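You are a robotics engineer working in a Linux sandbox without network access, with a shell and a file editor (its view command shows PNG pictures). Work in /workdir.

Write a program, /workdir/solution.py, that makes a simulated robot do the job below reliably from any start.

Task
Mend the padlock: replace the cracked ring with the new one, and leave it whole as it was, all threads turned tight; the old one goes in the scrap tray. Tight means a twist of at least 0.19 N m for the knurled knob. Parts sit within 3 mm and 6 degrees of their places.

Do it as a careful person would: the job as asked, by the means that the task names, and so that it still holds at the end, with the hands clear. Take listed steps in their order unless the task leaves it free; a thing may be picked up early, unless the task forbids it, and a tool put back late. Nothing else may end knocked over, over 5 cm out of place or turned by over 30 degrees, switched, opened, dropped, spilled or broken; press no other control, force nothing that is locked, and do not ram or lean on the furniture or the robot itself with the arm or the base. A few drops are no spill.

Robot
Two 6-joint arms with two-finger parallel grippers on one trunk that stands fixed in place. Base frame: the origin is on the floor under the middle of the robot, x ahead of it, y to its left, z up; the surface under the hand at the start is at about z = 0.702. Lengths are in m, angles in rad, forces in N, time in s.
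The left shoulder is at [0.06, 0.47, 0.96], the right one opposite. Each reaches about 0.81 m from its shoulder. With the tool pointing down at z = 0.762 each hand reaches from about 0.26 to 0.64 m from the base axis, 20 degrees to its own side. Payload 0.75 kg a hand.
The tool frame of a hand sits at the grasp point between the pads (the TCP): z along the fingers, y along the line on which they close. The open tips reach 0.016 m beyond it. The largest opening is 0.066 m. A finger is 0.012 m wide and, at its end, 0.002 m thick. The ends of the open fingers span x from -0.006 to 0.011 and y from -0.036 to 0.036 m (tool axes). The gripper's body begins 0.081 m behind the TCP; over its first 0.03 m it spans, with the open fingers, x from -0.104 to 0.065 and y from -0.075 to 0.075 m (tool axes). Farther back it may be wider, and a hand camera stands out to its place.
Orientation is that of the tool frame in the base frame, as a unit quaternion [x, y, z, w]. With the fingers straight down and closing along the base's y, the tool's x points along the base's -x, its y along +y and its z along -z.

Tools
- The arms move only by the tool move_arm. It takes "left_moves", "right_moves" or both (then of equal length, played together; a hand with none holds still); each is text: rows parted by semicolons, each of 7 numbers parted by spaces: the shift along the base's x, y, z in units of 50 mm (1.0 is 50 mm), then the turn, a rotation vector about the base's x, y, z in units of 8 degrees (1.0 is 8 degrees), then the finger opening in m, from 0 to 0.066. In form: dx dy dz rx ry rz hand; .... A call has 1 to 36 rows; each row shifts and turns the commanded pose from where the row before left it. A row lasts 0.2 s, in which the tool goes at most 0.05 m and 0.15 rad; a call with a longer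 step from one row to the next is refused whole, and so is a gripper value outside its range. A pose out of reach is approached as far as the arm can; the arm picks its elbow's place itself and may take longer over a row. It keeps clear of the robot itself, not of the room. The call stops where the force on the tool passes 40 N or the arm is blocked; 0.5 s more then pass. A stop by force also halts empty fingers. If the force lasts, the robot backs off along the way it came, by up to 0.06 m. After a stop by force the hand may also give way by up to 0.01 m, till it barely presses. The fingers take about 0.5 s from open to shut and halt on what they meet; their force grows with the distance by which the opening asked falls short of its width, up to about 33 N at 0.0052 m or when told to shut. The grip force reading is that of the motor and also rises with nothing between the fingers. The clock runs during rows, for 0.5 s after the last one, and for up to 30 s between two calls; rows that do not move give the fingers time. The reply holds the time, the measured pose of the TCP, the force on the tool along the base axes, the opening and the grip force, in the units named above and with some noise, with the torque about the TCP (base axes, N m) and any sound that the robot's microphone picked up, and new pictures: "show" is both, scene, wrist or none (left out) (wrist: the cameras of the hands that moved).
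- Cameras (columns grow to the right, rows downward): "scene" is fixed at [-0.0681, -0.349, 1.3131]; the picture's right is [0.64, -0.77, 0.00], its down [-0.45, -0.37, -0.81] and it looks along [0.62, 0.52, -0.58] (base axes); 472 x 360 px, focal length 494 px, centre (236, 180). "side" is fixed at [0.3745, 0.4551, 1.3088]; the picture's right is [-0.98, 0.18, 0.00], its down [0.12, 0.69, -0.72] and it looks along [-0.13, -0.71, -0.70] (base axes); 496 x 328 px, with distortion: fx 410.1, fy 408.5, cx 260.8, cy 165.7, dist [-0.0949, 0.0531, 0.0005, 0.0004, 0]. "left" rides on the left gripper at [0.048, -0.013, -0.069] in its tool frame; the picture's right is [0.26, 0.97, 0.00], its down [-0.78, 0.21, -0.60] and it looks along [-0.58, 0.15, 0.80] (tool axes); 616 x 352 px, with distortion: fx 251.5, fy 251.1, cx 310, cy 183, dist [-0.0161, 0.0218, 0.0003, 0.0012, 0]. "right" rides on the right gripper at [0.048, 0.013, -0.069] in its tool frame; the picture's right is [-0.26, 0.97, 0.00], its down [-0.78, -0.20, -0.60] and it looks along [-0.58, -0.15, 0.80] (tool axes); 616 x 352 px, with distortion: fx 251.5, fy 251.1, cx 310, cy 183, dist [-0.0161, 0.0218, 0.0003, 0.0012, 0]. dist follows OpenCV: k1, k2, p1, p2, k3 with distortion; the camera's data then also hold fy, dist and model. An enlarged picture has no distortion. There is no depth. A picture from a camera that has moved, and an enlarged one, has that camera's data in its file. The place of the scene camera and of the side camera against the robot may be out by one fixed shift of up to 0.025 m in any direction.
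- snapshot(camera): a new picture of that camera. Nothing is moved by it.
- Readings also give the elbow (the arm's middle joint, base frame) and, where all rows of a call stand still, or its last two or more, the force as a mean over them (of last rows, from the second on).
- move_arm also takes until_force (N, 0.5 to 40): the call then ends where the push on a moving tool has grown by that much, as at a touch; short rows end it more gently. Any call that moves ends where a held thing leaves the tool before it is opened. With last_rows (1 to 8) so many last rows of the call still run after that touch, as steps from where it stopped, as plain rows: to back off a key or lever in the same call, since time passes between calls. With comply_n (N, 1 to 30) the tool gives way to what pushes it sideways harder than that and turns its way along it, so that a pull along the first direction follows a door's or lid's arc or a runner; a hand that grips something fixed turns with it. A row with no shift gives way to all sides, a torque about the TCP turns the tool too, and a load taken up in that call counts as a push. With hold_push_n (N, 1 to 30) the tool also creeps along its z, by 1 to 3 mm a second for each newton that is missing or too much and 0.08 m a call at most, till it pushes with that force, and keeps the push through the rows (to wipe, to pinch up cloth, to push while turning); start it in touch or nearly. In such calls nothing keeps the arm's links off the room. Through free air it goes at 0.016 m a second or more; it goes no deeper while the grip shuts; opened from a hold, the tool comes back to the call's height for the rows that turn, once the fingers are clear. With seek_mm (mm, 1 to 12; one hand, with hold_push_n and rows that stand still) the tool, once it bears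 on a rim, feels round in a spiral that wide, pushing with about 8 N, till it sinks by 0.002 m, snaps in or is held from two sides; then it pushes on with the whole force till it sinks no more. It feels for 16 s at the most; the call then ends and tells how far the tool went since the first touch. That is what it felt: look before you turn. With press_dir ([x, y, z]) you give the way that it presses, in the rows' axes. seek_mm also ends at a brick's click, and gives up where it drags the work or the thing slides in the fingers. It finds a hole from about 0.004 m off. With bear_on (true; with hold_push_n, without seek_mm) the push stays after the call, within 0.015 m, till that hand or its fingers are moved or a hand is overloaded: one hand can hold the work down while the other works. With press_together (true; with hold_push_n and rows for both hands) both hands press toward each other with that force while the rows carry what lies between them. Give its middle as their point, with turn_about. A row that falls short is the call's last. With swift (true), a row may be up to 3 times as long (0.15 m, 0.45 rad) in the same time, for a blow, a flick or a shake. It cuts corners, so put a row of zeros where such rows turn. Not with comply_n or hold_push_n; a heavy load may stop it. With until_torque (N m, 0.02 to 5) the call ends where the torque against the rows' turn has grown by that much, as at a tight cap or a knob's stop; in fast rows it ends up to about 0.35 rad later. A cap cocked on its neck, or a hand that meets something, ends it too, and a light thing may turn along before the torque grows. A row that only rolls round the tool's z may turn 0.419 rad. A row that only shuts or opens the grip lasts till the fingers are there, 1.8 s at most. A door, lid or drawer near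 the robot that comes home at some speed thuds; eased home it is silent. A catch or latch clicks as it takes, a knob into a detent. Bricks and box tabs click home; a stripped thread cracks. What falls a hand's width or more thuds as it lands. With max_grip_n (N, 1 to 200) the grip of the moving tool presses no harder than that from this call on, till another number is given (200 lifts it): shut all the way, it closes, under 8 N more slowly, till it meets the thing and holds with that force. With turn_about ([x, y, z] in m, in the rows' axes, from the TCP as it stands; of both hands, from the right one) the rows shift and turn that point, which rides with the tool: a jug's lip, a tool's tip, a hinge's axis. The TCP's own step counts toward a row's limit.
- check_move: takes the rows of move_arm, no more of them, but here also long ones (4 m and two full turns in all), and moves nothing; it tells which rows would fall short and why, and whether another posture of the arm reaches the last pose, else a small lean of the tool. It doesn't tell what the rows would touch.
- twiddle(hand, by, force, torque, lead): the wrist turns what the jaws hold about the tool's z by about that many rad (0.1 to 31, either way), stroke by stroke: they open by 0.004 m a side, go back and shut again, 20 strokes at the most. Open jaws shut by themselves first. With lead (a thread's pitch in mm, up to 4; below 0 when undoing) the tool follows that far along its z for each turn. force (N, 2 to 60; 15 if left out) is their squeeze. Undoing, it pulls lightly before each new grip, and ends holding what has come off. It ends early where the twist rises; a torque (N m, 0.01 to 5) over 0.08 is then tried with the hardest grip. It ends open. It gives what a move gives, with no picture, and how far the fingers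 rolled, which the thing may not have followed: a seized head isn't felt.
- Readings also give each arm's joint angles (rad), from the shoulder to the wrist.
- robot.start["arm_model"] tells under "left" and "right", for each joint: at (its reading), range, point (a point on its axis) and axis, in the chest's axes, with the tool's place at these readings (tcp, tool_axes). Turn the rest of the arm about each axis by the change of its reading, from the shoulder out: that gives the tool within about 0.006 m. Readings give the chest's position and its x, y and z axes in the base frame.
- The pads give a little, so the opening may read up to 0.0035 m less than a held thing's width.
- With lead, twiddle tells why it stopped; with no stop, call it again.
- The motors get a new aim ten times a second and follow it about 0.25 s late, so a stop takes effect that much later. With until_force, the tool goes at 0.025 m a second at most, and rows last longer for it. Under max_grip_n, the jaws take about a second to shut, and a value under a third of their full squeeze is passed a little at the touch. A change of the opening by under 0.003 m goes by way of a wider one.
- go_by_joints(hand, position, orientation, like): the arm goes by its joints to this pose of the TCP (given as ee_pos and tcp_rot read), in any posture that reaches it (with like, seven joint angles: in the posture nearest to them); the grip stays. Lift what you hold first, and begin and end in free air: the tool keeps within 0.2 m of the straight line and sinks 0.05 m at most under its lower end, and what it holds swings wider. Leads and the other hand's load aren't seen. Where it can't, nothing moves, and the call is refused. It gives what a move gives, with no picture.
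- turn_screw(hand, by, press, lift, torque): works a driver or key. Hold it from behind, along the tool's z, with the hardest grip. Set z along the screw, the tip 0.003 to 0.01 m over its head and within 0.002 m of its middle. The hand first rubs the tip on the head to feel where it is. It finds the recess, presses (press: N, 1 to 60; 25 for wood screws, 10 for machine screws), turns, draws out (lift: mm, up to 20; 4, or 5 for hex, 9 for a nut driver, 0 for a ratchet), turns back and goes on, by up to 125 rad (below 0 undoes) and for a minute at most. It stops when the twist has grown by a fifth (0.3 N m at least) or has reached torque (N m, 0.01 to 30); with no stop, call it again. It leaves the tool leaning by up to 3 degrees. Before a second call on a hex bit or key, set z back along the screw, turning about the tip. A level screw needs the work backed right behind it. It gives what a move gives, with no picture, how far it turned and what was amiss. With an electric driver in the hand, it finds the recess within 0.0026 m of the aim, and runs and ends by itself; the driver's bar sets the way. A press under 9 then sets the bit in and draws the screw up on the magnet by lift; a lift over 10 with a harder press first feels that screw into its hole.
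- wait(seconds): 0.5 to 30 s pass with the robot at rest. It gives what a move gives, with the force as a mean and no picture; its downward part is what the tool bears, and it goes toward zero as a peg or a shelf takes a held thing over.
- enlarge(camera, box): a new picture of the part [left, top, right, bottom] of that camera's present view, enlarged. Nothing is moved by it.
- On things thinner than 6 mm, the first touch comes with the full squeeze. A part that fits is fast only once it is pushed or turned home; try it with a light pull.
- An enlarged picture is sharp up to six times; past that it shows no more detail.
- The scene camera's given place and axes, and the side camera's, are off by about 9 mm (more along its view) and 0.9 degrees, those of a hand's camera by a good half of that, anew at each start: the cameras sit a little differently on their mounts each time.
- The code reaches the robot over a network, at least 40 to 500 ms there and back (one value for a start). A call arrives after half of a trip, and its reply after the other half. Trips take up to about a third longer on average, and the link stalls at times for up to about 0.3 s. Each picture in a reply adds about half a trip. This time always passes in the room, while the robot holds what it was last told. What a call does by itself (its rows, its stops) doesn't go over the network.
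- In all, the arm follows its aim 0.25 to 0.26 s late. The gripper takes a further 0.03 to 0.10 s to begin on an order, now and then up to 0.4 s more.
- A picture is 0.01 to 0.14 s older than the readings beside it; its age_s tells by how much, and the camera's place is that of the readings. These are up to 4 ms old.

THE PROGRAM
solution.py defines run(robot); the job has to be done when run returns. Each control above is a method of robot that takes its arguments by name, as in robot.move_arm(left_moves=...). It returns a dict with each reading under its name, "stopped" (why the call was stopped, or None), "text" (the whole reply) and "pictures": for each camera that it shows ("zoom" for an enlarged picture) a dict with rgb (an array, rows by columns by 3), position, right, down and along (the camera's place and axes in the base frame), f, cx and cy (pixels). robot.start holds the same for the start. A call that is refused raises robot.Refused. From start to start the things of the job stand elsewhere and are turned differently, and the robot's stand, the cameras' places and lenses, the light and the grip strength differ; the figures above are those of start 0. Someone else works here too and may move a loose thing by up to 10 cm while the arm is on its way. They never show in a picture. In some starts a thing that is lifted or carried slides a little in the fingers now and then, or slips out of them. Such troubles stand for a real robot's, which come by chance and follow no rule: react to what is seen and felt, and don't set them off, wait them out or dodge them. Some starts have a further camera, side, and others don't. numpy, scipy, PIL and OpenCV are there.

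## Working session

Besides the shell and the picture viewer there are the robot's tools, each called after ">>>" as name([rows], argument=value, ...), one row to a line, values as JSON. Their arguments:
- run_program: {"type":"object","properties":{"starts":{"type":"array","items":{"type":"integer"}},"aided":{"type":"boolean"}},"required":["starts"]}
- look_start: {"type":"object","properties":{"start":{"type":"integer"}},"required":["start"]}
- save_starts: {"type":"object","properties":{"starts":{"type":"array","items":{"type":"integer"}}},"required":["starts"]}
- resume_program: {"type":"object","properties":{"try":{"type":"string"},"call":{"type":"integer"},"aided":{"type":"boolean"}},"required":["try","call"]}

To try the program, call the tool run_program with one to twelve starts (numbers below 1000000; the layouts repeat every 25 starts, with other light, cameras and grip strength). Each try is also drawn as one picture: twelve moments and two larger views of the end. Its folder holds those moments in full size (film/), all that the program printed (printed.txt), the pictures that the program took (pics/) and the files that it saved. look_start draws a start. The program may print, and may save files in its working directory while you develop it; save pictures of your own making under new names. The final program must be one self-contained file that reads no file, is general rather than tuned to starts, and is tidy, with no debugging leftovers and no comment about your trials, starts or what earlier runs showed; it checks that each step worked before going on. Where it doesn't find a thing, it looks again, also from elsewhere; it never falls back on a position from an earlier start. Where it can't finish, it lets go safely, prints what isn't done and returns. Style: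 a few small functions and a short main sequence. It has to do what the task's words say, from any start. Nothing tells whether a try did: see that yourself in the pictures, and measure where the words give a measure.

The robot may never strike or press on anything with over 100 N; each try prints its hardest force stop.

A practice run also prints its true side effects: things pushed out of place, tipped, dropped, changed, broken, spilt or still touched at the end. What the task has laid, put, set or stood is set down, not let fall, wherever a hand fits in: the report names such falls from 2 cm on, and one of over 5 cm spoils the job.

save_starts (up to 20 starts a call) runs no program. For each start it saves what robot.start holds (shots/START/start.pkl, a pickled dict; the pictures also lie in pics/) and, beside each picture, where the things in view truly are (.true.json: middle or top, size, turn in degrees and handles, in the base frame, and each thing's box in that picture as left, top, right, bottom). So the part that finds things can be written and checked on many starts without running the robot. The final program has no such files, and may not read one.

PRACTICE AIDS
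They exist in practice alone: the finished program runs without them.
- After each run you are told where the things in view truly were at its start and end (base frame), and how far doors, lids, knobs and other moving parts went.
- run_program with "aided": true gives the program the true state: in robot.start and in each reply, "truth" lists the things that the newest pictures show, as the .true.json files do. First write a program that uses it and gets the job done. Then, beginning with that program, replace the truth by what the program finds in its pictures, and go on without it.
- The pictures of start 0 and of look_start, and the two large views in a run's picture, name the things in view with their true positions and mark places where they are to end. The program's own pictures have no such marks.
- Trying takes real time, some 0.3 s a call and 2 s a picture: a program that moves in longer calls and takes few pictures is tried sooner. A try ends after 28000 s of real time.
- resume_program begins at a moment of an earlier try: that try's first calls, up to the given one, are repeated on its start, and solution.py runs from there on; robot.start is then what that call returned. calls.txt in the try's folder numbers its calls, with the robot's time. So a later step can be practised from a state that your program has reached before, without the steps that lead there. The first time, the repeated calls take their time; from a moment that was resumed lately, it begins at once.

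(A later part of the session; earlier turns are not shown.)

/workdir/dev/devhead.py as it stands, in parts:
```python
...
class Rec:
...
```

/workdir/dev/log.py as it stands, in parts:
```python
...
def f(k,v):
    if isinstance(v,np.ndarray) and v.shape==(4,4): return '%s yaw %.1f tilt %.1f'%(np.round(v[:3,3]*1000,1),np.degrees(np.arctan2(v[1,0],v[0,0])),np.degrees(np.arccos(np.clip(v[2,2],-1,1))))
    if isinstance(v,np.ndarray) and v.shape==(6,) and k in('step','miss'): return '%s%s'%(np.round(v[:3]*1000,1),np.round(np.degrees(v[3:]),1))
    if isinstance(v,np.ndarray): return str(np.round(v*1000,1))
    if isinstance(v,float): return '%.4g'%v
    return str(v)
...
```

>>> run_program(starts=[2,7,20,0,1,22], aided=true)

```text
start 2: the program ran to its end; ended at 374 s after 233 calls; force stops 0; side effects: none; picture: runs/018_start2/film.png
truly, at the start (base frame, m): letter ring middle [0.425, 0.15, 0.73], turned -90.0 degrees; letter ring middle [0.425, 0.15, 0.742], turned -90.0 degrees; letter ring middle [0.425, 0.15, 0.754], turned -90.0 degrees; new ring middle [0.419, 0.221, 0.718], turned -9.0 degrees; end plate middle [0.444, 0.15, 0.777], turned -90.0 degrees; knurled knob middle [0.425, 0.15, 0.792], turned -90.0 degrees; cracked ring middle [0.425, 0.15, 0.766], turned -90.0 degrees; scrap top [0.341, 0.132, 0.716], turned -176.0 degrees; scrap tray middle [0.341, 0.132, 0.723], turned -176.0 degrees; padlock frame middle [0.444, 0.15, 0.751], turned -90.0 degrees; mending board middle [0.425, 0.15, 0.711], turned -90.0 degrees
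truly, at the end (base frame, m): letter ring middle [0.428, 0.149, 0.73], turned -90.0 degrees; letter ring middle [0.428, 0.149, 0.742], turned -90.0 degrees; letter ring middle [0.428, 0.149, 0.754], turned -90.0 degrees; new ring middle [0.428, 0.149, 0.766], turned -90.0 degrees; end plate middle [0.448, 0.149, 0.777], turned -92.0 degrees; knurled knob middle [0.428, 0.15, 0.792], turned 122.0 degrees; cracked ring middle [0.344, 0.131, 0.722], turned -88.0 degrees; scrap top [0.344, 0.132, 0.716], turned -177.0 degrees; padlock frame middle [0.447, 0.149, 0.751], turned -92.0 degrees; mending board middle [0.428, 0.149, 0.711], turned -90.0 degrees; scrap tray middle [0.344, 0.132, 0.723], turned -177.0 degrees; short screwdriver middle [0.815, 0.146, 0.951], turned 78.0 degrees; studded bracket middle [0.816, 0.06, 0.956], turned -87.0 degrees; striped rag middle [0.82, 0.27, 0.956], its own corners [[0.787, 0.452, 0.942], [0.748, 0.144, 0.942], [0.916, 0.157, 0.942], [0.934, 0.344, 0.942]], 60% lying open; large screwdriver middle [0.791, 0.015, 0.955], turned 96.0 degrees
stopped in row 34 (left hand): the held thing left the tool; the commanded pose is now the measured one; trying again

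start 7: the program ran to its end; ended at 732 s after 401 calls; force stops 0; side effects: pl body tipped; pl body was pushed out of place; picture: runs/018_start7/film.png
truly, at the start (base frame, m): letter ring middle [0.425, 0.15, 0.73], turned -90.0 degrees; letter ring middle [0.425, 0.15, 0.742], turned -90.0 degrees; letter ring middle [0.425, 0.15, 0.754], turned -90.0 degrees; new ring middle [0.302, 0.099, 0.708], turned 142.0 degrees; end plate middle [0.444, 0.15, 0.777], turned -90.0 degrees; knurled knob middle [0.425, 0.15, 0.792], turned -90.0 degrees; cracked ring middle [0.425, 0.15, 0.766], turned -90.0 degrees; scrap top [0.425, 0.035, 0.716], turned -90.0 degrees; scrap tray middle [0.425, 0.035, 0.723], turned -90.0 degrees; padlock frame middle [0.444, 0.15, 0.751], turned -90.0 degrees; mending board middle [0.425, 0.15, 0.711], turned -90.0 degrees
truly, at the end (base frame, m): letter ring middle [0.404, 0.058, 0.729], turned -163.0 degrees; letter ring middle [0.4, 0.069, 0.729], turned -163.0 degrees; letter ring middle [0.465, -0.037, 0.719], turned -134.0 degrees; new ring middle [0.424, 0.151, 0.718], turned -91.0 degrees; end plate middle [0.445, 0.28, 0.716], turned -105.0 degrees; knurled knob middle [0.429, 0.229, 0.723], turned 43.0 degrees; cracked ring middle [0.46, -0.033, 0.732], turned -133.0 degrees; scrap top [0.459, -0.024, 0.715], turned -53.0 degrees; padlock frame middle [0.397, 0.079, 0.747], turned -162.0 degrees; scrap tray middle [0.459, -0.026, 0.722], turned -53.0 degrees; mending board middle [0.425, 0.151, 0.711], turned -90.0 degrees; large screwdriver middle [0.791, 0.015, 0.955], turned 96.0 degrees
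the cracked ring is not where it should be; trying again
the scrap tray is not where it should be; trying again
the scrap tray is not where it should be; trying again
the scrap tray is not where it should be; trying again
the scrap tray is not where it should be; trying again
the scrap tray is not where it should be; trying again
the scrap tray is not to be found; trying again
the scrap tray is not to be found; trying again
the cracked ring is not where it should be; trying again
the new ring is not where it should be; trying again
the new ring is not where it should be; trying again
the new ring is not to be found; trying again
the new ring is not to be found; trying again
the new ring is not to be found; trying again
the new ring is not to be found; trying again
the new ring is not to be found; trying again
the new ring is not to be found; trying again
the new ring is not to be found; trying again
the new ring is not to be found; trying again
Traceback (most recent call last):
  File "solution.py", line 1121, in run
    try: _run(Rec(robot))
         ~~~~^^^^^^^^^^^^
  File "solution.py", line 1117, in run
    persist(bench, step, thing)
    ~~~~~~~^^^^^^^^^^^^^^^^^^^^
  File "solution.py", line 1107, in persist
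    raise Trouble('no success with the %s' % thing.name)
<run_path>.Trouble: no success with the new ring

start 20: the program ran to its end; ended at 533 s after 323 calls; force stops 0; side effects: none; picture: runs/018_start20/film.png
truly, at the start (base frame, m): letter ring middle [0.475, 0.05, 0.73], turned -90.0 degrees; letter ring middle [0.475, 0.05, 0.742], turned -90.0 degrees; letter ring middle [0.475, 0.05, 0.754], turned -90.0 degrees; new ring middle [0.482, 0.226, 0.715], turned -139.0 degrees; end plate middle [0.494, 0.05, 0.777], turned -90.0 degrees; knurled knob middle [0.475, 0.05, 0.792], turned -90.0 degrees; cracked ring middle [0.475, 0.05, 0.766], turned -90.0 degrees; scrap top [0.475, -0.065, 0.716], turned -90.0 degrees; padlock frame middle [0.494, 0.05, 0.751], turned -90.0 degrees; mending board middle [0.475, 0.05, 0.711], turned -90.0 degrees; scrap tray middle [0.475, -0.065, 0.723], turned -90.0 degrees
truly, at the end (base frame, m): letter ring middle [0.476, 0.05, 0.73], turned -85.0 degrees; letter ring middle [0.476, 0.05, 0.742], turned -85.0 degrees; letter ring middle [0.476, 0.05, 0.754], turned -85.0 degrees; new ring middle [0.476, 0.05, 0.766], turned -85.0 degrees; end plate middle [0.495, 0.049, 0.777], turned -92.0 degrees; knurled knob middle [0.476, 0.05, 0.792], turned 133.0 degrees; cracked ring middle [0.476, -0.067, 0.722], turned -31.0 degrees; scrap top [0.475, -0.066, 0.716], turned -91.0 degrees; padlock frame middle [0.495, 0.049, 0.751], turned -92.0 degrees; mending board middle [0.476, 0.049, 0.711], turned -91.0 degrees; scrap tray middle [0.475, -0.066, 0.723], turned -91.0 degrees; striped rag middle [0.87, 0.17, 0.956], its own corners [[0.837, 0.352, 0.942], [0.798, 0.044, 0.942],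 [0.966, 0.057, 0.942], [0.984, 0.244, 0.942]], 60% lying open; large screwdriver middle [0.841, -0.085, 0.955], turned 96.0 degrees
stopped in row 13 (left hand): the held thing left the tool; the commanded pose is now the measured one; trying again
stopped in row 17 (left hand): the held thing left the tool; the commanded pose is now the measured one; trying again
stopped in row 15 (left hand): the held thing left the tool; the commanded pose is now the measured one; trying again
stopped in row 8 (left hand): the held thing left the tool; the commanded pose is now the measured one; trying again
stopped in row 15 (left hand): the held thing left the tool; the commanded pose is now the measured one; trying again
stopped in row 14 (left hand): the held thing left the tool; the commanded pose is now the measured one; trying again
stopped in row 15 (left hand): the held thing left the tool; the commanded pose is now the measured one; trying again
stopped in row 11 (left hand): the held thing left the tool; the commanded pose is now the measured one; trying again

start 0: the program ran to its end; ended at 38 s after 16 calls; force stops 0; side effects: pl knob is still touched; picture: runs/018_start0/film.png
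truly, at the start (base frame, m): letter ring middle [0.425, -0.05, 0.73], turned -90.0 degrees; letter ring middle [0.425, -0.05, 0.742], turned -90.0 degrees; letter ring middle [0.425, -0.05, 0.754], turned -90.0 degrees; new ring middle [0.365, -0.038, 0.718], turned 169.0 degrees; end plate middle [0.444, -0.05, 0.777], turned -90.0 degrees; knurled knob middle [0.425, -0.05, 0.792], turned -90.0 degrees; cracked ring middle [0.425, -0.05, 0.766], turned -90.0 degrees; scrap top [0.408, 0.053, 0.716], turned -151.0 degrees; scrap tray middle [0.408, 0.053, 0.723], turned -151.0 degrees; padlock frame middle [0.444, -0.05, 0.751], turned -90.0 degrees; mending board middle [0.425, -0.05, 0.711], turned -90.0 degrees; large screwdriver middle [0.791, -0.185, 0.955], turned 96.0 degrees
truly, at the end (base frame, m): letter ring middle [0.425, -0.05, 0.73], turned -91.0 degrees; letter ring middle [0.425, -0.05, 0.742], turned -91.0 degrees; letter ring middle [0.425, -0.05, 0.754], turned -91.0 degrees; new ring middle [0.365, -0.038, 0.718], turned 169.0 degrees; end plate middle [0.444, -0.05, 0.777], turned -91.0 degrees; knurled knob middle [0.425, -0.05, 0.792], turned -108.0 degrees; cracked ring middle [0.425, -0.05, 0.766], turned -91.0 degrees; scrap top [0.408, 0.053, 0.716], turned -151.0 degrees; padlock frame middle [0.444, -0.05, 0.751], turned -91.0 degrees; mending board middle [0.425, -0.05, 0.711], turned -90.0 degrees; scrap tray middle [0.408, 0.053, 0.723], turned -151.0 degrees; spanner middle [0.34, 0.65, 0.706], turned -10.0 degrees; short screwdriver middle [0.815, -0.054, 0.951], turned 78.0 degrees; studded bracket middle [0.816, -0.14, 0.956], turned -87.0 degrees; striped rag middle [0.82, 0.07, 0.956], its own corners [[0.787, 0.252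, 0.942], [0.748, -0.056, 0.942], [0.916, -0.043, 0.942], [0.934, 0.144, 0.942]], 60% lying open; steel tray middle [0.61, 0.425, 0.716], turned -88.0 degrees
Traceback (most recent call last):
  File "solution.py", line 1121, in run
    try: _run(Rec(robot))
         ~~~~^^^^^^^^^^^^
  File "solution.py", line 1117, in run
    persist(bench, step, thing)
    ~~~~~~~^^^^^^^^^^^^^^^^^^^^
  File "solution.py", line 1101, in persist
    if step(bench, thing):
       ~~~~^^^^^^^^^^^^^^
  File "solution.py", line 1049, in set_aside
    unscrew(bench, thing)
    ~~~~~~~^^^^^^^^^^^^^^
  File "solution.py", line 997, in unscrew
    stroke(bench, 1, max_grip_n=200)
    ~~~~~~^^^^^^^^^^^^^^^^^^^^^^^^^^
  File "solution.py", line 977, in stroke
    reach_for_knob(bench, -way * STROKE / 2)
    ~~~~~~~~~~~~~~^^^^^^^^^^^^^^^^^^^^^^^^^^
  File "solution.py", line 967, in reach_for_knob
    arm.roll(arm.inverse(on_knob(bench, knob.pose[:3, 3], roll))[5] - arm.q[5])
    ~~~~~~~~^^^^^^^^^^^^^^^^^^^^^^^^^^^^^^^^^^^^^^^^^^^^^^^^^^^^^^^^^^^^^^^^^^^
  File "solution.py", line 554, in roll
    self.send([self.aim, *np.linspace(aim, aim + [0, 0, 0, 0, 0, turn], int(abs(turn) / pace) + 2)], **options)
    ~~~~~~~~~^^^^^^^^^^^^^^^^^^^^^^^^^^^^^^^^^^^^^^^^^^^^^^^^^^^^^^^^^^^^^^^^^^^^^^^^^^^^^^^^^^^^^^^^^^^^^^^^^^
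  File "solution.py", line 494, in send
    self.take(self.robot.move_arm(**{self.name + '_moves': text}, **options))
              ~~~~~~~~~~~~~~~~~~~^^^^^^^^^^^^^^^^^^^^^^^^^^^^^^^^^^^^^^^^^^^
  File "solution.py", line 11, in g
    r=f(**k); _LOG.append((n,k,r)); return r
Refused: row 2 steps farther than a row can; nothing moved

start 1: the program ran to its end; ended at 406 s after 273 calls; force stops 0; side effects: none; picture: runs/018_start1/film.png
truly, at the start (base frame, m): letter ring middle [0.425, 0.0, 0.73], turned -90.0 degrees; letter ring middle [0.425, 0.0, 0.742], turned -90.0 degrees; letter ring middle [0.425, 0.0, 0.754], turned -90.0 degrees; new ring middle [0.36, -0.062, 0.718], turned 83.0 degrees; end plate middle [0.444, 0.0, 0.777], turned -90.0 degrees; knurled knob middle [0.425, 0.0, 0.792], turned -90.0 degrees; cracked ring middle [0.425, 0.0, 0.766], turned -90.0 degrees; scrap top [0.32, 0.063, 0.713], turned 97.0 degrees; scrap tray middle [0.318, 0.063, 0.72], turned 97.0 degrees; padlock frame middle [0.444, 0.0, 0.751], turned -90.0 degrees; mending board middle [0.425, 0.0, 0.711], turned -90.0 degrees; thin screwdriver middle [0.777, 0.07, 0.949], turned 70.0 degrees
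truly, at the end (base frame, m): letter ring middle [0.425, -0.001, 0.73], turned -89.0 degrees; letter ring middle [0.425, -0.001, 0.742], turned -89.0 degrees; letter ring middle [0.425, -0.001, 0.754], turned -89.0 degrees; new ring middle [0.425, -0.001, 0.766], turned -90.0 degrees; end plate middle [0.443, -0.001, 0.777], turned -89.0 degrees; knurled knob middle [0.425, 0.078, 0.723], turned 57.0 degrees; cracked ring middle [0.312, 0.061, 0.718], turned 163.0 degrees; scrap top [0.319, 0.06, 0.713], turned 96.0 degrees; padlock frame middle [0.444, 0.0, 0.751], turned -89.0 degrees; scrap tray middle [0.318, 0.06, 0.72], turned 96.0 degrees; mending board middle [0.425, 0.0, 0.711], turned -90.0 degrees; striped rag middle [0.82, 0.12, 0.956], its own corners [[0.787, 0.302, 0.942], [0.748, -0.006, 0.942], [0.916, 0.007, 0.942], [0.934, 0.194, 0.942]], 60% lying open; short screwdriver middle [0.815, -0.004, 0.951], turned 78.0 degrees
the knob cannot be reached; trying again
the knob cannot be reached; trying again
the knob cannot be reached; trying again
the knob cannot be reached; trying again
the knob cannot be reached; trying again
the knob cannot be reached; trying again
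the knob cannot be reached; trying again
Traceback (most recent call last):
  File "solution.py", line 1101, in persist
    if step(bench, thing):
       ~~~~^^^^^^^^^^^^^^
  File "solution.py", line 1084, in screw_on
    return start_thread(bench, knob)
  File "solution.py", line 1007, in start_thread
    pick(bench, knob)
    ~~~~^^^^^^^^^^^^^
  File "solution.py", line 858, in pick
    tool = approach(bench, thing, lambda: choose_grasp(bench, thing, to_seat))
  File "solution.py", line 833, in approach
    tool = choose()
  File "solution.py", line 858, in <lambda>
    tool = approach(bench, thing, lambda: choose_grasp(bench, thing, to_seat))
                                          ~~~~~~~~~~~~^^^^^^^^^^^^^^^^^^^^^^^
  File "solution.py", line 827, in choose_grasp
    raise Trouble('the %s cannot be reached' % thing.name)
<run_path>.Trouble: the knob cannot be reached

During handling of the above exception, another exception occurred:

Traceback (most recent call last):
  File "solution.py", line 1121, in run
    try: _run(Rec(robot))
         ~~~~^^^^^^^^^^^^
  File "solution.py", line 1117, in run
    persist(bench, step, thing)
    ~~~~~~~^^^^^^^^^^^^^^^^^^^^
  File "solution.py", line 1106, in persist
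    recover(bench)
    ~~~~~~~^^^^^^^
  File "solution.py", line 939, in recover
    arm.glide(raised(arm.tool, 0.05), free=False)
    ~~~~~~~~~^^^^^^^^^^^^^^^^^^^^^^^^^^^^^^^^^^^^
  File "solution.py", line 516, in glide
    raise Trouble('a pose is out of reach')
<run_path>.Trouble: a pose is out of reach

start 22: the program ran to its end; ended at 38 s after 16 calls; force stops 0; side effects: pl knob is still touched; picture: runs/018_start22/film.png
truly, at the start (base frame, m): letter ring middle [0.425, 0.0, 0.73], turned -90.0 degrees; letter ring middle [0.425, 0.0, 0.742], turned -90.0 degrees; letter ring middle [0.425, 0.0, 0.754], turned -90.0 degrees; new ring middle [0.473, 0.112, 0.718], turned -63.0 degrees; end plate middle [0.444, 0.0, 0.777], turned -90.0 degrees; knurled knob middle [0.425, 0.0, 0.792], turned -90.0 degrees; cracked ring middle [0.425, 0.0, 0.766], turned -90.0 degrees; scrap top [0.324, 0.024, 0.714], turned -62.0 degrees; padlock frame middle [0.444, 0.0, 0.751], turned -90.0 degrees; mending board middle [0.425, 0.0, 0.711], turned -90.0 degrees; scrap tray middle [0.323, 0.024, 0.721], turned -62.0 degrees
truly, at the end (base frame, m): letter ring middle [0.425, 0.0, 0.73], turned -91.0 degrees; letter ring middle [0.425, 0.0, 0.742], turned -91.0 degrees; letter ring middle [0.425, 0.0, 0.754], turned -91.0 degrees; new ring middle [0.473, 0.112, 0.718], turned -63.0 degrees; end plate middle [0.444, 0.0, 0.777], turned -91.0 degrees; knurled knob middle [0.425, 0.0, 0.792], turned -107.0 degrees; cracked ring middle [0.425, 0.0, 0.766], turned -91.0 degrees; scrap top [0.324, 0.024, 0.714], turned -62.0 degrees; padlock frame middle [0.444, 0.0, 0.751], turned -91.0 degrees; mending board middle [0.425, 0.0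, 0.711], turned -90.0 degrees; scrap tray middle [0.323, 0.024, 0.721], turned -62.0 degrees; striped rag middle [0.82, 0.12, 0.956], its own corners [[0.787, 0.302, 0.942], [0.748, -0.006, 0.942], [0.916, 0.007, 0.942], [0.934, 0.194, 0.942]], 60% lying open; steel tray middle [0.61, 0.475, 0.716], turned -88.0 degrees; spanner middle [0.34, 0.7, 0.706], turned -10.0 degrees
Traceback (most recent call last):
  File "solution.py", line 1121, in run
    try: _run(Rec(robot))
         ~~~~^^^^^^^^^^^^
  File "solution.py", line 1117, in run
    persist(bench, step, thing)
    ~~~~~~~^^^^^^^^^^^^^^^^^^^^
  File "solution.py", line 1101, in persist
    if step(bench, thing):
       ~~~~^^^^^^^^^^^^^^
  File "solution.py", line 1049, in set_aside
    unscrew(bench, thing)
    ~~~~~~~^^^^^^^^^^^^^^
  File "solution.py", line 997, in unscrew
    stroke(bench, 1, max_grip_n=200)
    ~~~~~~^^^^^^^^^^^^^^^^^^^^^^^^^^
  File "solution.py", line 977, in stroke
    reach_for_knob(bench, -way * STROKE / 2)
    ~~~~~~~~~~~~~~^^^^^^^^^^^^^^^^^^^^^^^^^^
  File "solution.py", line 967, in reach_for_knob
    arm.roll(arm.inverse(on_knob(bench, knob.pose[:3, 3], roll))[5] - arm.q[5])
    ~~~~~~~~^^^^^^^^^^^^^^^^^^^^^^^^^^^^^^^^^^^^^^^^^^^^^^^^^^^^^^^^^^^^^^^^^^^
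  File "solution.py", line 554, in roll
    self.send([self.aim, *np.linspace(aim, aim + [0, 0, 0, 0, 0, turn], int(abs(turn) / pace) + 2)], **options)
    ~~~~~~~~~^^^^^^^^^^^^^^^^^^^^^^^^^^^^^^^^^^^^^^^^^^^^^^^^^^^^^^^^^^^^^^^^^^^^^^^^^^^^^^^^^^^^^^^^^^^^^^^^^^
  File "solution.py", line 494, in send
    self.take(self.robot.move_arm(**{self.name + '_moves': text}, **options))
              ~~~~~~~~~~~~~~~~~~~^^^^^^^^^^^^^^^^^^^^^^^^^^^^^^^^^^^^^^^^^^^
  File "solution.py", line 11, in g
    r=f(**k); _LOG.append((n,k,r)); return r
Refused: row 2 steps farther than a row can; nothing moved
```

```bash
cd /workdir; cat > dev/devtail.py <<'E'

_run=run
def run(robot):
    try: _run(Rec(robot))
    except Exception as e: print('CRASH',repr(e),[(f.name,f.lineno) for f in traceback.extract_tb(e.__traceback__)][2:])
    finally: pickle.dump(_LOG,open('log.pkl','wb'))
E
python3 dev/log.py 18.0 7 17 -q -m | grep -v 'follow\|learn\|frame' | cut -c1-330; python3 dev/log.py 18.22 14 17 -q -m | grep -v 'follow\|learn\|frame' | cut -c1-330; python3 dev/log.py 18.2 -q  | grep -v 'follow\|learn\|frame\|# lower ' | cut -c1-150
```

```text
7   # match thing=scrap tray score=0.6082 T=[-19.3 101.5  11. ] yaw 30.0 tilt 0.0
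7   # match thing=scrap tray score=0.6318 T=[-19.3 101.5  11. ] yaw 30.0 tilt 0.0
7   # match thing=new ring score=0.5856 T=[-60.4  11.1   6. ] yaw 0.0 tilt 0.0
7   # STEP step=set_aside thing=knob
8 move_arm 30.0 r [0.4278, -0.0564, 0.8273] F [-1.4, -1.3, 0.3] M [-0.04, 0.03, 0.02] g 0.04 0.1 j3 0.94 j6 2.63  
9   # inspect thing=knob step=[-0.1  0.7  3. ][ 0. -0.  0.] share=0.7766 T=[-0.1  0.7 83. ] yaw 0.0 tilt 0.0
10 move_arm 31.3 r [0.4277, -0.0544, 0.8218] F [1.7, 0.4, 0.7] M [0.0, 0.02, -0.01] g 0.04 0.0 j3 0.94 j6 2.63  
11 move_arm 32.6 r [0.4275, -0.0558, 0.8011] F [0.4, -0.5, 1.4] M [0.0, -0.03, -0.01] g 0.04 0.0 j3 0.96 j6 2.64  
12 move_arm 33.6 r [0.428, -0.055, 0.7998] F [0.7, 0.3, -0.4] M [-0.04, -0.04, -0.06] g 0.04 0.0 j3 0.96 j6 2.64  
13 move_arm 34.7 r [0.4269, -0.0537, 0.8003] F [2.9, 4.1, -1.0] M [-0.01, -0.02, -0.03] g 0.04 0.1 j3 0.96 j6 2.63  
14 move_arm 35.7 r [0.4268, -0.0538, 0.8006] F [1.6, 3.5, -1.7] M [-0.02, -0.01, -0.02] g 0.04 0.1 j3 0.96 j6 2.63  
15 move_arm 37.5 r [0.4273, -0.0533, 0.8007] F [2.2, 1.4, 1.4] M [-0.02, -0.01, 0.35] g 0.0252 33.2 j3 0.96 j6 3.04  ['right hand out of reach, approached as far as the arm can: row 4 (row 4: joint 6 at its end (1 is at the shoulder); short by 0.001 m and 0.367 rad)']
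14 move_arm 35.9 r [0.4251, -0.0033, 0.8004] F [4.1, 5.7, -0.7] M [-0.02, -0.03, -0.02] g 0.0402 0.1 j3 0.54 j6 2.60  
15 move_arm 37.6 r [0.4254, -0.0032, 0.8003] F [3.4, 3.6, -0.1] M [0.03, -0.05, 0.34] g 0.0254 32.8 j3 0.55 j6 3.05  ['right hand out of reach, approached as far as the arm can: row 4 (row 4: joint 6 at its end (1 is at the shoulder); short by 0.001 m and 0.332 rad)']
7   # match thing=scrap tray score=0.6064 T=[-84.6 -19.3  11. ] yaw 7.5 tilt 0.0
7   # match thing=scrap tray score=0.609 T=[-84.6 -16.9  11. ] yaw 0.0 tilt 0.0
7   # match thing=new ring score=0.6069 T=[-6.4 70.   6. ] yaw 0.0 tilt 0.0
7   # STEP step=set_aside thing=knob
9   # inspect thing=knob step=[-0.5 -0.2  0. ][ 0. -0.  0.] share=0.7826 T=[-0.5 -0.2 80. ] yaw 0.0 tilt 0.0
15   # inspect thing=knob step=[-0.4 -0.6 -0. ][-0. -0.  0.] share=0.75 T=[-0.9 -0.8 81. ] yaw 0.0 tilt 0.0
19   # inspect thing=knob step=[-0.1 -0.1 -0.1][ 0. -0.  0.] share=0.7411 T=[-1.  -0.9 81.9] yaw 0.0 tilt 0.0
22   # inspect thing=knob step=[-0.3 -0.1 -0.2][-0. -0.  0.] share=0.7589 T=[-1.2 -1.  82.8] yaw 0.0 tilt 0.0
25   # inspect thing=knob step=[0.  0.  0.2][-0. -0.  0.] share=0.7054 T=[-1.2 -0.9 84.1] yaw 0.0 tilt 0.0
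28   # inspect thing=knob step=[-0.  -0.1 -0.1][-0. -0. -0.] share=0.7411 T=[-1.3 -1.1 85. ] yaw -0.0 tilt 0.0
32   # inspect thing=knob step=[0.1 0.1 0.1][ 0. -0.  0.] share=0.7611 T=[-1.2 -0.9 86.1] yaw 0.0 tilt 0.0
38   # pull step=[-0.3  0.3  0.1][0.1 0.1 0.4] pull=7.7
41   # inspect thing=knob step=[ 0.4 -0.   0.5][-0. -0.  0.] share=0.7544 T=[-0.8 -1.  87.6] yaw 0.0 tilt 0.0
43   # pull step=[-0.2  0.   3.1][-0.  -0.   0.4] pull=2.8
44   # pull step=[-0.7  0.5  6.2][0.1 0.1 0.1] pull=2.7
45   # lifted pull=1.7
46   # inspect thing=knob step=[ 0.1 -0.2  0.2][-1.3 -0.5  0. ] share=0.7619 T=[ -2.3   0.8 130.5] yaw 0.4 tilt 1.2
46   # held step=[ 0.4  0.  -1.2][  1.5   1.1 108.7]
47   # set down T=[ -0.  -80.   11.2] yaw -108.7 tilt 1.6 tool=[  1.2 -80.   19. ] yaw 180.0 tilt 180.0
52   # lowered miss=[ 0.8 -0.1 -2.4][-0.  -0.1 -0. ]
55   # inspect thing=knob step=[ 0.1 -0.5 -1.7][-0.  -1.6 -0. ] share=0.7391 T=[ -0.6 -80.5  11. ] yaw -108.7 tilt 0.1
55   # STEP step=set_aside thing=knob
55   # STEP step=set_aside thing=end plate
58   # inspect thing=end plate step=[-0.2  0.2  0.2][ 0.1 -0.2  1.5] share=0.8802 T=[18.8  0.2 65.2] yaw 1.5 tilt 0.2
58   # pick T=[18.8  0.2 65.2] yaw 1.5 tilt 0.2 tool=[22.3  0.3 79.2] yaw -178.5 tilt 179.8
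63   # lifted pull=3.1
65   # inspect thing=end plate step=[0.1 0.1 0.1][-0.1  0.1 -0.1] share=0.858 T=[ 18.3   0.8 102.9] yaw 1.6 tilt 0.1
65   # held step=[0.  0.1 0.2][0.2 0.5 0.4]
66   # set down T=[  0.  130.    4.4] yaw -0.4 tilt 0.6 tool=[  3.5 129.9  18.5] yaw 180.0 tilt 180.0
73   # lowered miss=[-1.2  0.7 -1.4][ 0.3  0.6 -0.2]
77   # inspect thing=end plate step=[-0.4  0.  -0.4][0.5 0.2 0.1] share=0.9275 T=[  0.9 129.2   4.3] yaw -0.1 tilt 0.1
77   # STEP step=set_aside thing=end plate
77   # STEP step=scrap thing=cracked ring
80   # inspect thing=cracked ring step=[-0.4 -0.   0. ][ 0.2  0.3 -0.7] share=0.917 T=[-0.4 -0.  54. ] yaw -0.7 tilt 0.4
80   # pick T=[-0.4 -0.  54. ] yaw -0.7 tilt 0.4 tool=[ 3.2 -0.1 67.5] yaw 179.3 tilt 179.6
87   # lifted pull=2.4
89   # inspect thing=cracked ring step=[-0.4  0.2  0.8][-0.5  0.1  0.4] share=0.8731 T=[-2.8  2.5 91.6] yaw -0.3 tilt 0.7
89   # held step=[-0.6  0.2 -1.9][ 0.6  0.1 -0.4]
92   # inspect thing=scrap tray step=[ 0.4 -1.3 -0. ][-0.   0.2  3.8] share=0.8971 T=[-84.2 -18.2  11. ] yaw 3.8 tilt 0.2
92   # set down T=[-84.2 -18.2  11.1] yaw 0.4 tilt 0.6 tool=[-81.3 -18.4  22.8] yaw 180.0 tilt 180.0
97   # lowered miss=[-0.8  1.  -0.6][ 0.4  0.2 -0.1]
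101   # inspect thing=cracked ring step=[-0.1  0.2 -1.2][0.9 0.6 1.1] share=0.9024 T=[-83.5 -19.1   9.5] yaw 1.6 tilt 0.5
101   # STEP step=scrap thing=cracked ring
101   # STEP step=fit_on thing=new ring
101   # seated miss=[  6.6 -69.5  48. ][ 0.  -0.   0.3]
104   # inspect thing=new ring step=[0.4 0.9 0.5][-0.   0.1 -0.2] share=0.9619 T=[-6.  70.9  6.5] yaw -0.2 tilt 0.1
104   # letters score=0.7922 flip=0 turn=81 seen=0.2221
104   # pick T=[-6.  70.9  6.5] yaw 80.8 tilt 0.1 tool=[-3.9 68.  19.5] yaw 125.8 tilt 179.9
109   # lifted pull=2.6
111   # inspect thing=new ring step=[ 0.3 -0.1  0.5][ 0.5 -0.2  0.1] share=0.8716 T=[-4.6 71.2 46.5] yaw 81.0 tilt 0.4
111   # letters score=0.7491 flip=0 turn=0 seen=0.2667
111   # held step=[ 0.1  0.2 -0.5][  -0.1    0.2 -135. ]
114   # inspect thing=new ring step=[-0.1 -0.1 -0.1][0.  0.3 0.2] share=0.8386 T=[  0.5   2.3 100.8] yaw 0.7 tilt 0.4
114   # letters score=0.6135 flip=0 turn=0 seen=0.263
114   # held step=[-0.   0.2 -0.4][   0.3    0.4 -135.2]
127   # lowered miss=[-0.5  0.5 -0.8][-0.3 -0.7 -0.1]
131   # inspect thing=new ring step=[-0.4  0.2 -0.2][-0.2 -0.7  0.8] share=0.9164 T=[-0.4 -0.3 54.7] yaw 1.7 tilt 0.1
131   # letters score=0.744 flip=0 turn=359 seen=0.2315
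131   # STEP step=fit_on thing=new ring
131   # seated miss=[ 0.3 -0.3 -0.7][-0.   0.1  0.5]
131   # STEP step=fit_on thing=end plate
131   # seated miss=[  17.9 -129.5   60.7][-0.  -0.1  1.3]
134   # inspect thing=end plate step=[-0.2 -0.1  0.2][ 0.  -0.1 -0. ] share=0.9289 T=[  0.7 129.1   4.5] yaw -0.2 tilt 0.1
134   # pick T=[  0.7 129.1   4.5] yaw -0.2 tilt 0.1 tool=[  4.2 129.   18.5] yaw 179.8 tilt 179.9
138   # lifted pull=3.2
140   # inspect thing=end plate step=[ 0.7  0.2 -0.6][ 0.3 -0.4 -0. ] share=0.8343 T=[  4.2 127.9  45.3] yaw -0.2 tilt 0.9
140   # held step=[0.3 0.2 0.9][-0.3 -0.2  0.5]
143   # inspect thing=end plate step=[-0.1 -0.1  0.3][-0.1  0.2  0. ] share=0.8538 T=[ 20.1   2.2 101.1] yaw 0.4 tilt 0.3
143   # held step=[0.4 0.1 0.7][-0.2  0.   0.4]
149   # lowered miss=[ -1.5   1.2 -17.4][ 0.6 -0.3  0. ]
155   # lowered miss=[-1.3  0.6 -1.5][ 0.3 -0.8  0.1]
159   # inspect thing=end plate step=[-0.8 -0.  -1.2][ 0.3 -0.9  0.2] share=0.9119 T=[18.9 -0.8 65.3] yaw 1.3 tilt 0.0
159   # STEP step=fit_on thing=end plate
159   # seated miss=[-0.1  0.5 -0.3][ 0.   0.  -0.1]
159   # STEP step=screw_on thing=knob
161   # inspect thing=knob step=[ 0.   0.2 -0.1][ 0.  -0.  -0.2] share=0.7416 T=[ -0.6 -80.3  10.9] yaw -108.9 tilt 0.0
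161   # pick T=[ -0.6 -80.3  10.9] yaw -108.9 tilt 0.0 tool=[  0.2 -80.4  19.9] yaw 176.1 tilt 180.0
167   # lifted pull=2
168   # inspect thing=knob step=[-0.4 -0.3  1.9][-0.5  0.9 -0.1] share=0.7222 T=[ -1.8 -79.9  46.7] yaw -109.0 tilt 1.3
168   # held step=[ 0.6 -0.3 -2.7][  1.    1.  105.1]
170   # inspect thing=knob step=[-0.1  0.2 -0.6][-1.7 -0.9 -0. ] share=0.7075 T=[  0.1  -2.5 107.8] yaw 107.6 tilt 2.1
170   # held step=[ 0.5 -0.3 -2.1][0.4 1.9 0. ]
173   # lowered miss=[-0.6 -0.2 -0.4][-0.1 -0.1  0. ]
174   # started T=[ 0.5  0.1 87.1] yaw 171.8 tilt 2.0
175   # pull step=[-0.6  0.  -0. ][ 0.1  0.1 -0.3] pull=7.3
176   # STEP step=screw_on thing=knob
178   # inspect thing=knob step=[-0.8 -0.2  0.7][-0. -0.  0.] share=0.7043 T=[-0.3 -0.1 87.9] yaw 0.0 tilt 0.0
186   # inspect thing=knob step=[-0.1  0.2  0. ][-0. -0.  0.] share=0.6937 T=[-0.4  0.1 86.9] yaw 0.0 tilt 0.0
190   # inspect thing=knob step=[ 0.2 -0.2  0.1][-0. -0.  0.] share=0.6518 T=[-0.1 -0.1 86. ] yaw 0.0 tilt 0.0
195   # inspect thing=knob step=[-0.7  0.2 -0.5][-0. -0.  0.] share=0.6228 T=[-0.9  0.  84.4] yaw 0.0 tilt 0.0
199   # inspect thing=knob step=[0.2 0.1 0.2][-0. -0.  0.] share=0.6696 T=[-0.7  0.1 83.6] yaw 0.0 tilt 0.0
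203   # inspect thing=knob step=[0.2 0.1 0.2][-0. -0.  0.] share=0.7018 T=[-0.5  0.2 82.7] yaw 0.0 tilt 0.0
206   # inspect thing=knob step=[ 0.2 -0.3  0.5][-0. -0.  0.] share=0.6491 T=[-0.3 -0.1 82.2] yaw 0.0 tilt 0.0
208 move_arm 338.5 l [0.4334, 0.1583, 0.8057] F [1.2, -1.1, -0.5] M [0.01, 0.02, -0.03] g 0.0 25.8 j3 1.45 j6 -1.78 stopped in row 34 (left hand): the
208   # TROUBLE why=stopped in row 34 (left hand): the held thing left the tool; the commanded pose is now the measured one
211   # STEP step=screw_on thing=knob
214   # inspect thing=knob step=[ 0.2 -0.7  0.9][-0. -0. -0.] share=0.7872 T=[-0.1 -0.8 83.1] yaw -0.0 tilt 0.0
219 move_arm 360.4 l [0.4141, 0.1437, 0.8032] F [-3.6, 0.6, 1.9] M [-0.09, -0.05, -0.03] g 0.0111 9.3 j3 1.45 j6 0.93 stopped in row 8 (left hand): th
221   # inspect thing=knob step=[ 1.4 -0.4 -1.7][-0.  0.  0.] share=0.809 T=[ 1.3 -1.2 80.4] yaw 0.0 tilt 0.0
230   # twists twists=[0, 0, 0.12, 0.29, 0.37, 0.39]
233   # inspect thing=knob step=[-0.5  1.5 -0.3][-0.  0. -0.] share=0.6742 T=[ 0.9  0.3 80. ] yaw -0.0 tilt 0.0
```

```bash
cd /workdir && python3 dev/log.py 18.2 199 222 -q -m -t | grep -v 'follow\|learn\|frame T' | sed 's/new \[[^|]*|//; s/cracked \[[^|]*|//; s/plate \[[^|]*|//; s/move_arm//; s/the commanded.*//' | cut -c1-210; python3 dev/log.py 18.20 -q -t | grep -v 'follow\|learn\|frame T\|# lower ' | sed 's/new \[[^|]*|//; s/cracked \[[^|]*|//; s/plate \[[^|]*|//; s/move_arm//; s/the commanded.*//' | cut -c1-190 | awk '$1>205 || /stopped/' | grep -v 'TROUBLE\|STEP'
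```

```text
199      T   knob [0.424, 0.15, 0.794] 99.0/0 |  frame [0.443, 0.15, 0.751] -91.0/0
199   # inspect thing=knob step=[0.2 0.1 0.2][-0. -0.  0.] share=0.6696 T=[-0.7  0.1 83.6] yaw 0.0 tilt 0.0
200  307.9 l [0.4253, 0.1529, 0.803] F [-0.9, 1.4, 0.6] M [-0.02, -0.02, -0.05] g 0.0397 0.0 j3 1.45 j6 2.66  
201  312.7 l [0.425, 0.1525, 0.8024] F [1.2, -1.8, -3.9] M [-0.04, 0.0, 0.07] g 0.0258 16.0 j3 1.45 j6 -2.52  
202  316.5 l [0.4251, 0.1525, 0.8026] F [0.5, -0.4, -0.5] M [0.07, -0.01, -0.02] g 0.0398 0.1 j3 1.45 j6 2.63  
203      T   knob [0.425, 0.15, 0.793] 160.0/0 |  frame [0.444, 0.15, 0.751] -91.0/0
203   # inspect thing=knob step=[0.2 0.1 0.2][-0. -0.  0.] share=0.7018 T=[-0.5  0.2 82.7] yaw 0.0 tilt 0.0
204  322.1 l [0.425, 0.1524, 0.8025] F [0.1, -0.6, 0.7] M [-0.09, 0.0, 0.08] g 0.0261 15.8 j3 1.45 j6 -2.55  
205  325.9 l [0.4242, 0.153, 0.8029] F [-1.4, 0.9, -0.5] M [-0.04, 0.03, -0.01] g 0.0401 0.0 j3 1.45 j6 2.63  
206      T   knob [0.425, 0.15, 0.792] -138.0/0 |  frame [0.444, 0.15, 0.751] -91.0/0
206   # inspect thing=knob step=[ 0.2 -0.3  0.5][-0. -0.  0.] share=0.6491 T=[-0.3 -0.1 82.2] yaw 0.0 tilt 0.0
207  327.2 l [0.4258, 0.1516, 0.8029] F [2.2, -1.7, -0.4] M [0.01, 0.05, -0.03] g 0.0401 0.1 j3 1.45 j6 2.66  
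208  338.5 l [0.4334, 0.1583, 0.8057] F [1.2, -1.1, -0.5] M [0.01, 0.02, -0.03] g 0.0 25.8 j3 1.45 j6 -1.78 stopped in row 34 (left hand): the held thing left the tool; 
208   # TROUBLE why=stopped in row 34 (left hand): the held thing left the tool; 
209  339.7 l [0.4344, 0.1593, 0.8057] F [2.22, 0.04, -0.43] M [0.01, 0.07, 0.0] g 0.0061 0.3 j3 1.45 j6 -1.78  
210  341.5 l [0.4332, 0.1613, 0.8524] F [0.2, 0.9, -2.0] M [-0.01, -0.06, 0.0] g 0.006 0.1 j3 1.41 j6 -1.78  
211 go_by_joints 342.4 l [0.435, 0.1597, 0.8525] F [1.3, -1.4, 0.0] M [0.0, 0.01, 0.0] g 0.006 0.0 j3 1.41 j6 -1.78  
211   # STEP step=screw_on thing=knob
212  350.4 l [0.4279, 0.153, 0.8325] F [-0.2, 0.3, 2.0] M [0.05, 0.0, -0.04] g 0.04 0.2 j3 1.43 j6 2.11  
213  352.2 l [0.4266, 0.1522, 0.8298] F [1.0, 0.2, 0.8] M [0.0, 0.02, -0.04] g 0.04 0.0 j3 1.44 j6 2.64  
214      T   knob [0.424, 0.15, 0.792] 128.0/0 |  frame [0.443, 0.15, 0.751] -90.0/0
214   # inspect thing=knob step=[ 0.2 -0.7  0.9][-0. -0. -0.] share=0.7872 T=[-0.1 -0.8 83.1] yaw -0.0 tilt 0.0
215  353.5 l [0.4258, 0.1519, 0.8211] F [-1.6, 1.1, 0.2] M [0.05, 0.01, 0.0] g 0.04 0.1 j3 1.44 j6 2.64  
216  354.8 l [0.4274, 0.1512, 0.8024] F [0.1, -1.1, 0.4] M [0.07, 0.06, 0.02] g 0.04 0.1 j3 1.45 j6 2.65  
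217  355.8 l [0.4245, 0.1527, 0.8018] F [-1.1, 0.8, -1.1] M [-0.01, -0.03, 0.03] g 0.04 0.1 j3 1.45 j6 2.64  
218  356.8 l [0.4253, 0.1518, 0.8015] F [0.1, 0.8, 0.4] M [0.0, 0.03, -0.02] g 0.04 0.1 j3 1.45 j6 2.64  
219  360.4 l [0.4141, 0.1437, 0.8032] F [-3.6, 0.6, 1.9] M [-0.09, -0.05, -0.03] g 0.0111 9.3 j3 1.45 j6 0.93 stopped in row 8 (left hand): the torque grew by the amount asked; 
220  361.9 l [0.4157, 0.1438, 0.8029] F [-0.8, 0.4, 1.5] M [0.05, 0.02, 0.04] g 0.0403 1.0 j3 1.45 j6 0.57  
221      T   knob [0.428, 0.148, 0.792] 125.0/0 |  frame [0.447, 0.148, 0.751] -90.0/0
221   # inspect thing=knob step=[ 1.4 -0.4 -1.7][-0.  0.  0.] share=0.809 T=[ 1.3 -1.2 80.4] yaw 0.0 tilt 0.0
222  363.3 l [0.4307, 0.1524, 0.7964] F [-3.3, 2.1, 0.5] M [0.0, 0.03, 0.06] g 0.0401 0.1 j3 1.44 j6 0.56  
206      T   knob [0.474, 0.051, 0.794] 121.0/0 |  frame [0.493, 0.05, 0.751] -91.0/0
206   # inspect thing=knob step=[-0.2 -0.1  0.5][-0. -0.  0.] share=0.6063 T=[-0.4  0.  84.1] yaw 0.0 tilt 0.0
211      T   knob [0.474, 0.05, 0.793] -178.0/0 |  frame [0.493, 0.05, 0.751] -91.0/0
211   # inspect thing=knob step=[ 0.4 -0.5  0.3][-0. -0.  0.] share=0.6583 T=[-0.  -0.4 83.3] yaw 0.0 tilt 0.0
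216      T   knob [0.474, 0.051, 0.792] -117.0/0 |  frame [0.493, 0.05, 0.751] -91.0/0
216   # inspect thing=knob step=[-0.4  0.3 -0.6][-0. -0. -0.] share=0.619 T=[-0.4 -0.2 81.8] yaw -0.0 tilt 0.0
220  344.8 l [0.4784, 0.0568, 0.8012] F [0.3, -0.5, 0.7] M [0.03, 0.04, -0.04] g 0.0 0.1 j3 0.65 j6 -0.92 stopped in row 13 (left hand): the held thing left the tool; 
225      T   knob [0.475, 0.05, 0.792] 144.0/0 |  frame [0.494, 0.05, 0.751] -90.0/0
225   # inspect thing=knob step=[ 1.2 -0.7  1.4][-0. -0.  0.] share=0.6667 T=[ 0.9 -0.9 83.1] yaw 0.0 tilt 0.0
229  366.3 l [0.4611, 0.0396, 0.8045] F [-2.0, 0.4, -0.5] M [0.0, -0.03, -0.04] g 0.0 25.6 j3 0.64 j6 0.62 stopped in row 17 (left hand): the held thing left the tool; 
234      T   knob [0.476, 0.05, 0.792] 143.0/0 |  frame [0.495, 0.05, 0.751] -90.0/0
234   # inspect thing=knob step=[ 0.4  0.4 -0.1][-0. -0. -0.] share=0.7864 T=[ 1.2 -0.5 83. ] yaw -0.0 tilt 0.0
239  385.2 l [0.4833, 0.0529, 0.8068] F [1.5, -1.0, -1.5] M [0.01, 0.02, 0.03] g 0.0 26.4 j3 0.62 j6 -2.62 stopped in row 15 (left hand): the held thing left the tool; 
245      T   knob [0.476, 0.049, 0.792] 141.0/0 |  frame [0.495, 0.05, 0.751] -90.0/0
245   # inspect thing=knob step=[-0.1 -0.4 -0.2][-0. -0.  0.] share=0.7456 T=[ 1.1 -0.9 82.8] yaw 0.0 tilt 0.0
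249  407.2 l [0.4626, 0.0383, 0.8062] F [0.0, -0.5, 0.2] M [0.03, -0.18, -0.01] g 0.0 16.3 j3 0.59 j6 0.75 stopped in row 8 (left hand): the held thing left the tool; 
254      T   knob [0.476, 0.049, 0.792] 141.0/0 |  frame [0.495, 0.049, 0.751] -90.0/0
254   # inspect thing=knob step=[ 0.2 -0.4  0.5][-0. -0.  0.] share=0.7767 T=[ 1.3 -1.3 83.3] yaw 0.0 tilt 0.0
258  424.1 l [0.4857, 0.0561, 0.8031] F [2.6, -0.9, -0.4] M [0.01, -0.01, 0.0] g 0.0 25.8 j3 0.61 j6 -2.00 stopped in row 15 (left hand): the held thing left the tool; 
264      T   knob [0.475, 0.05, 0.792] 140.0/0 |  frame [0.494, 0.05, 0.751] -90.0/0
264   # inspect thing=knob step=[-1.   1.  -0.1][-0. -0. -0.] share=0.8 T=[ 0.3 -0.3 83.2] yaw -0.0 tilt 0.0
267  445.2 l [0.4852, 0.0577, 0.8011] F [4.6, -2.3, 0.3] M [0.03, 0.0, -0.04] g 0.002 0.0 j3 0.64 j6 -1.35 stopped in row 14 (left hand): the held thing left the tool; 
273      T   knob [0.475, 0.049, 0.792] 138.0/0 |  frame [0.494, 0.049, 0.751] -90.0/0
273   # inspect thing=knob step=[-0.1 -0.5 -0.1][-0. -0.  0.] share=0.7941 T=[ 0.2 -0.8 83.1] yaw 0.0 tilt 0.0
279  469.1 l [0.4859, 0.0592, 0.8037] F [-2.2, 3.7, -1.2] M [-0.04, -0.05, 0.0] g 0.0 26.2 j3 0.65 j6 -2.10 stopped in row 15 (left hand): the held thing left the tool; 
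285      T   knob [0.475, 0.049, 0.792] 137.0/0 |  frame [0.494, 0.049, 0.751] -91.0/0
285   # inspect thing=knob step=[-0.3 -0.2 -0.2][-0. -0.  0.] share=0.693 T=[-0.1 -1.  82.8] yaw 0.0 tilt 0.0
292  494.6 l [0.4635, 0.0448, 0.8021] F [0.2, -0.6, 1.4] M [-0.01, 0.0, -0.04] g 0.0017 0.1 j3 0.69 j6 -0.02 stopped in row 11 (left hand): the held thing left the tool; 
297      T   knob [0.477, 0.049, 0.792] 135.0/0 |  frame [0.496, 0.049, 0.751] -91.0/0
297   # inspect thing=knob step=[ 1.7  0.3 -0. ][-0. -0. -0.] share=0.7767 T=[ 1.6 -0.7 82.8] yaw -0.0 tilt 0.0
301  511.1 l [0.4766, 0.049, 0.8002] F [-0.3, 0.5, -0.1] M [-0.05, 0.04, -0.14] g 0.0269 16.0 j3 0.62 j6 0.58 stopped in row 9 (left hand): the torque grew by the amount asked; 
303      T   knob [0.476, 0.049, 0.792] 137.0/0 |  frame [0.495, 0.049, 0.751] -90.0/0
303   # inspect thing=knob step=[-1.1 -0.  -1.6][0. 0. 0.] share=0.6772 T=[ 0.5 -0.7 80.2] yaw 0.0 tilt 0.0
320   # twists twists=[0, 0, 0.07, 0.17, 0.27, 0.25, 0.24, 0.22, 0.14, 0.13, 0.1, 0.17, 0.22, 0.3, 0.26, 0.41, 0.47]
323      T   knob [0.476, 0.05, 0.792] 133.0/0 |  frame [0.495, 0.049, 0.751] -92.0/0
323   # inspect thing=knob step=[-0.2  0.8 -0.1][ 0.  0. -0.] share=0.6634 T=[ 0.3  0.1 80.1] yaw -0.0 tilt 0.0
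```

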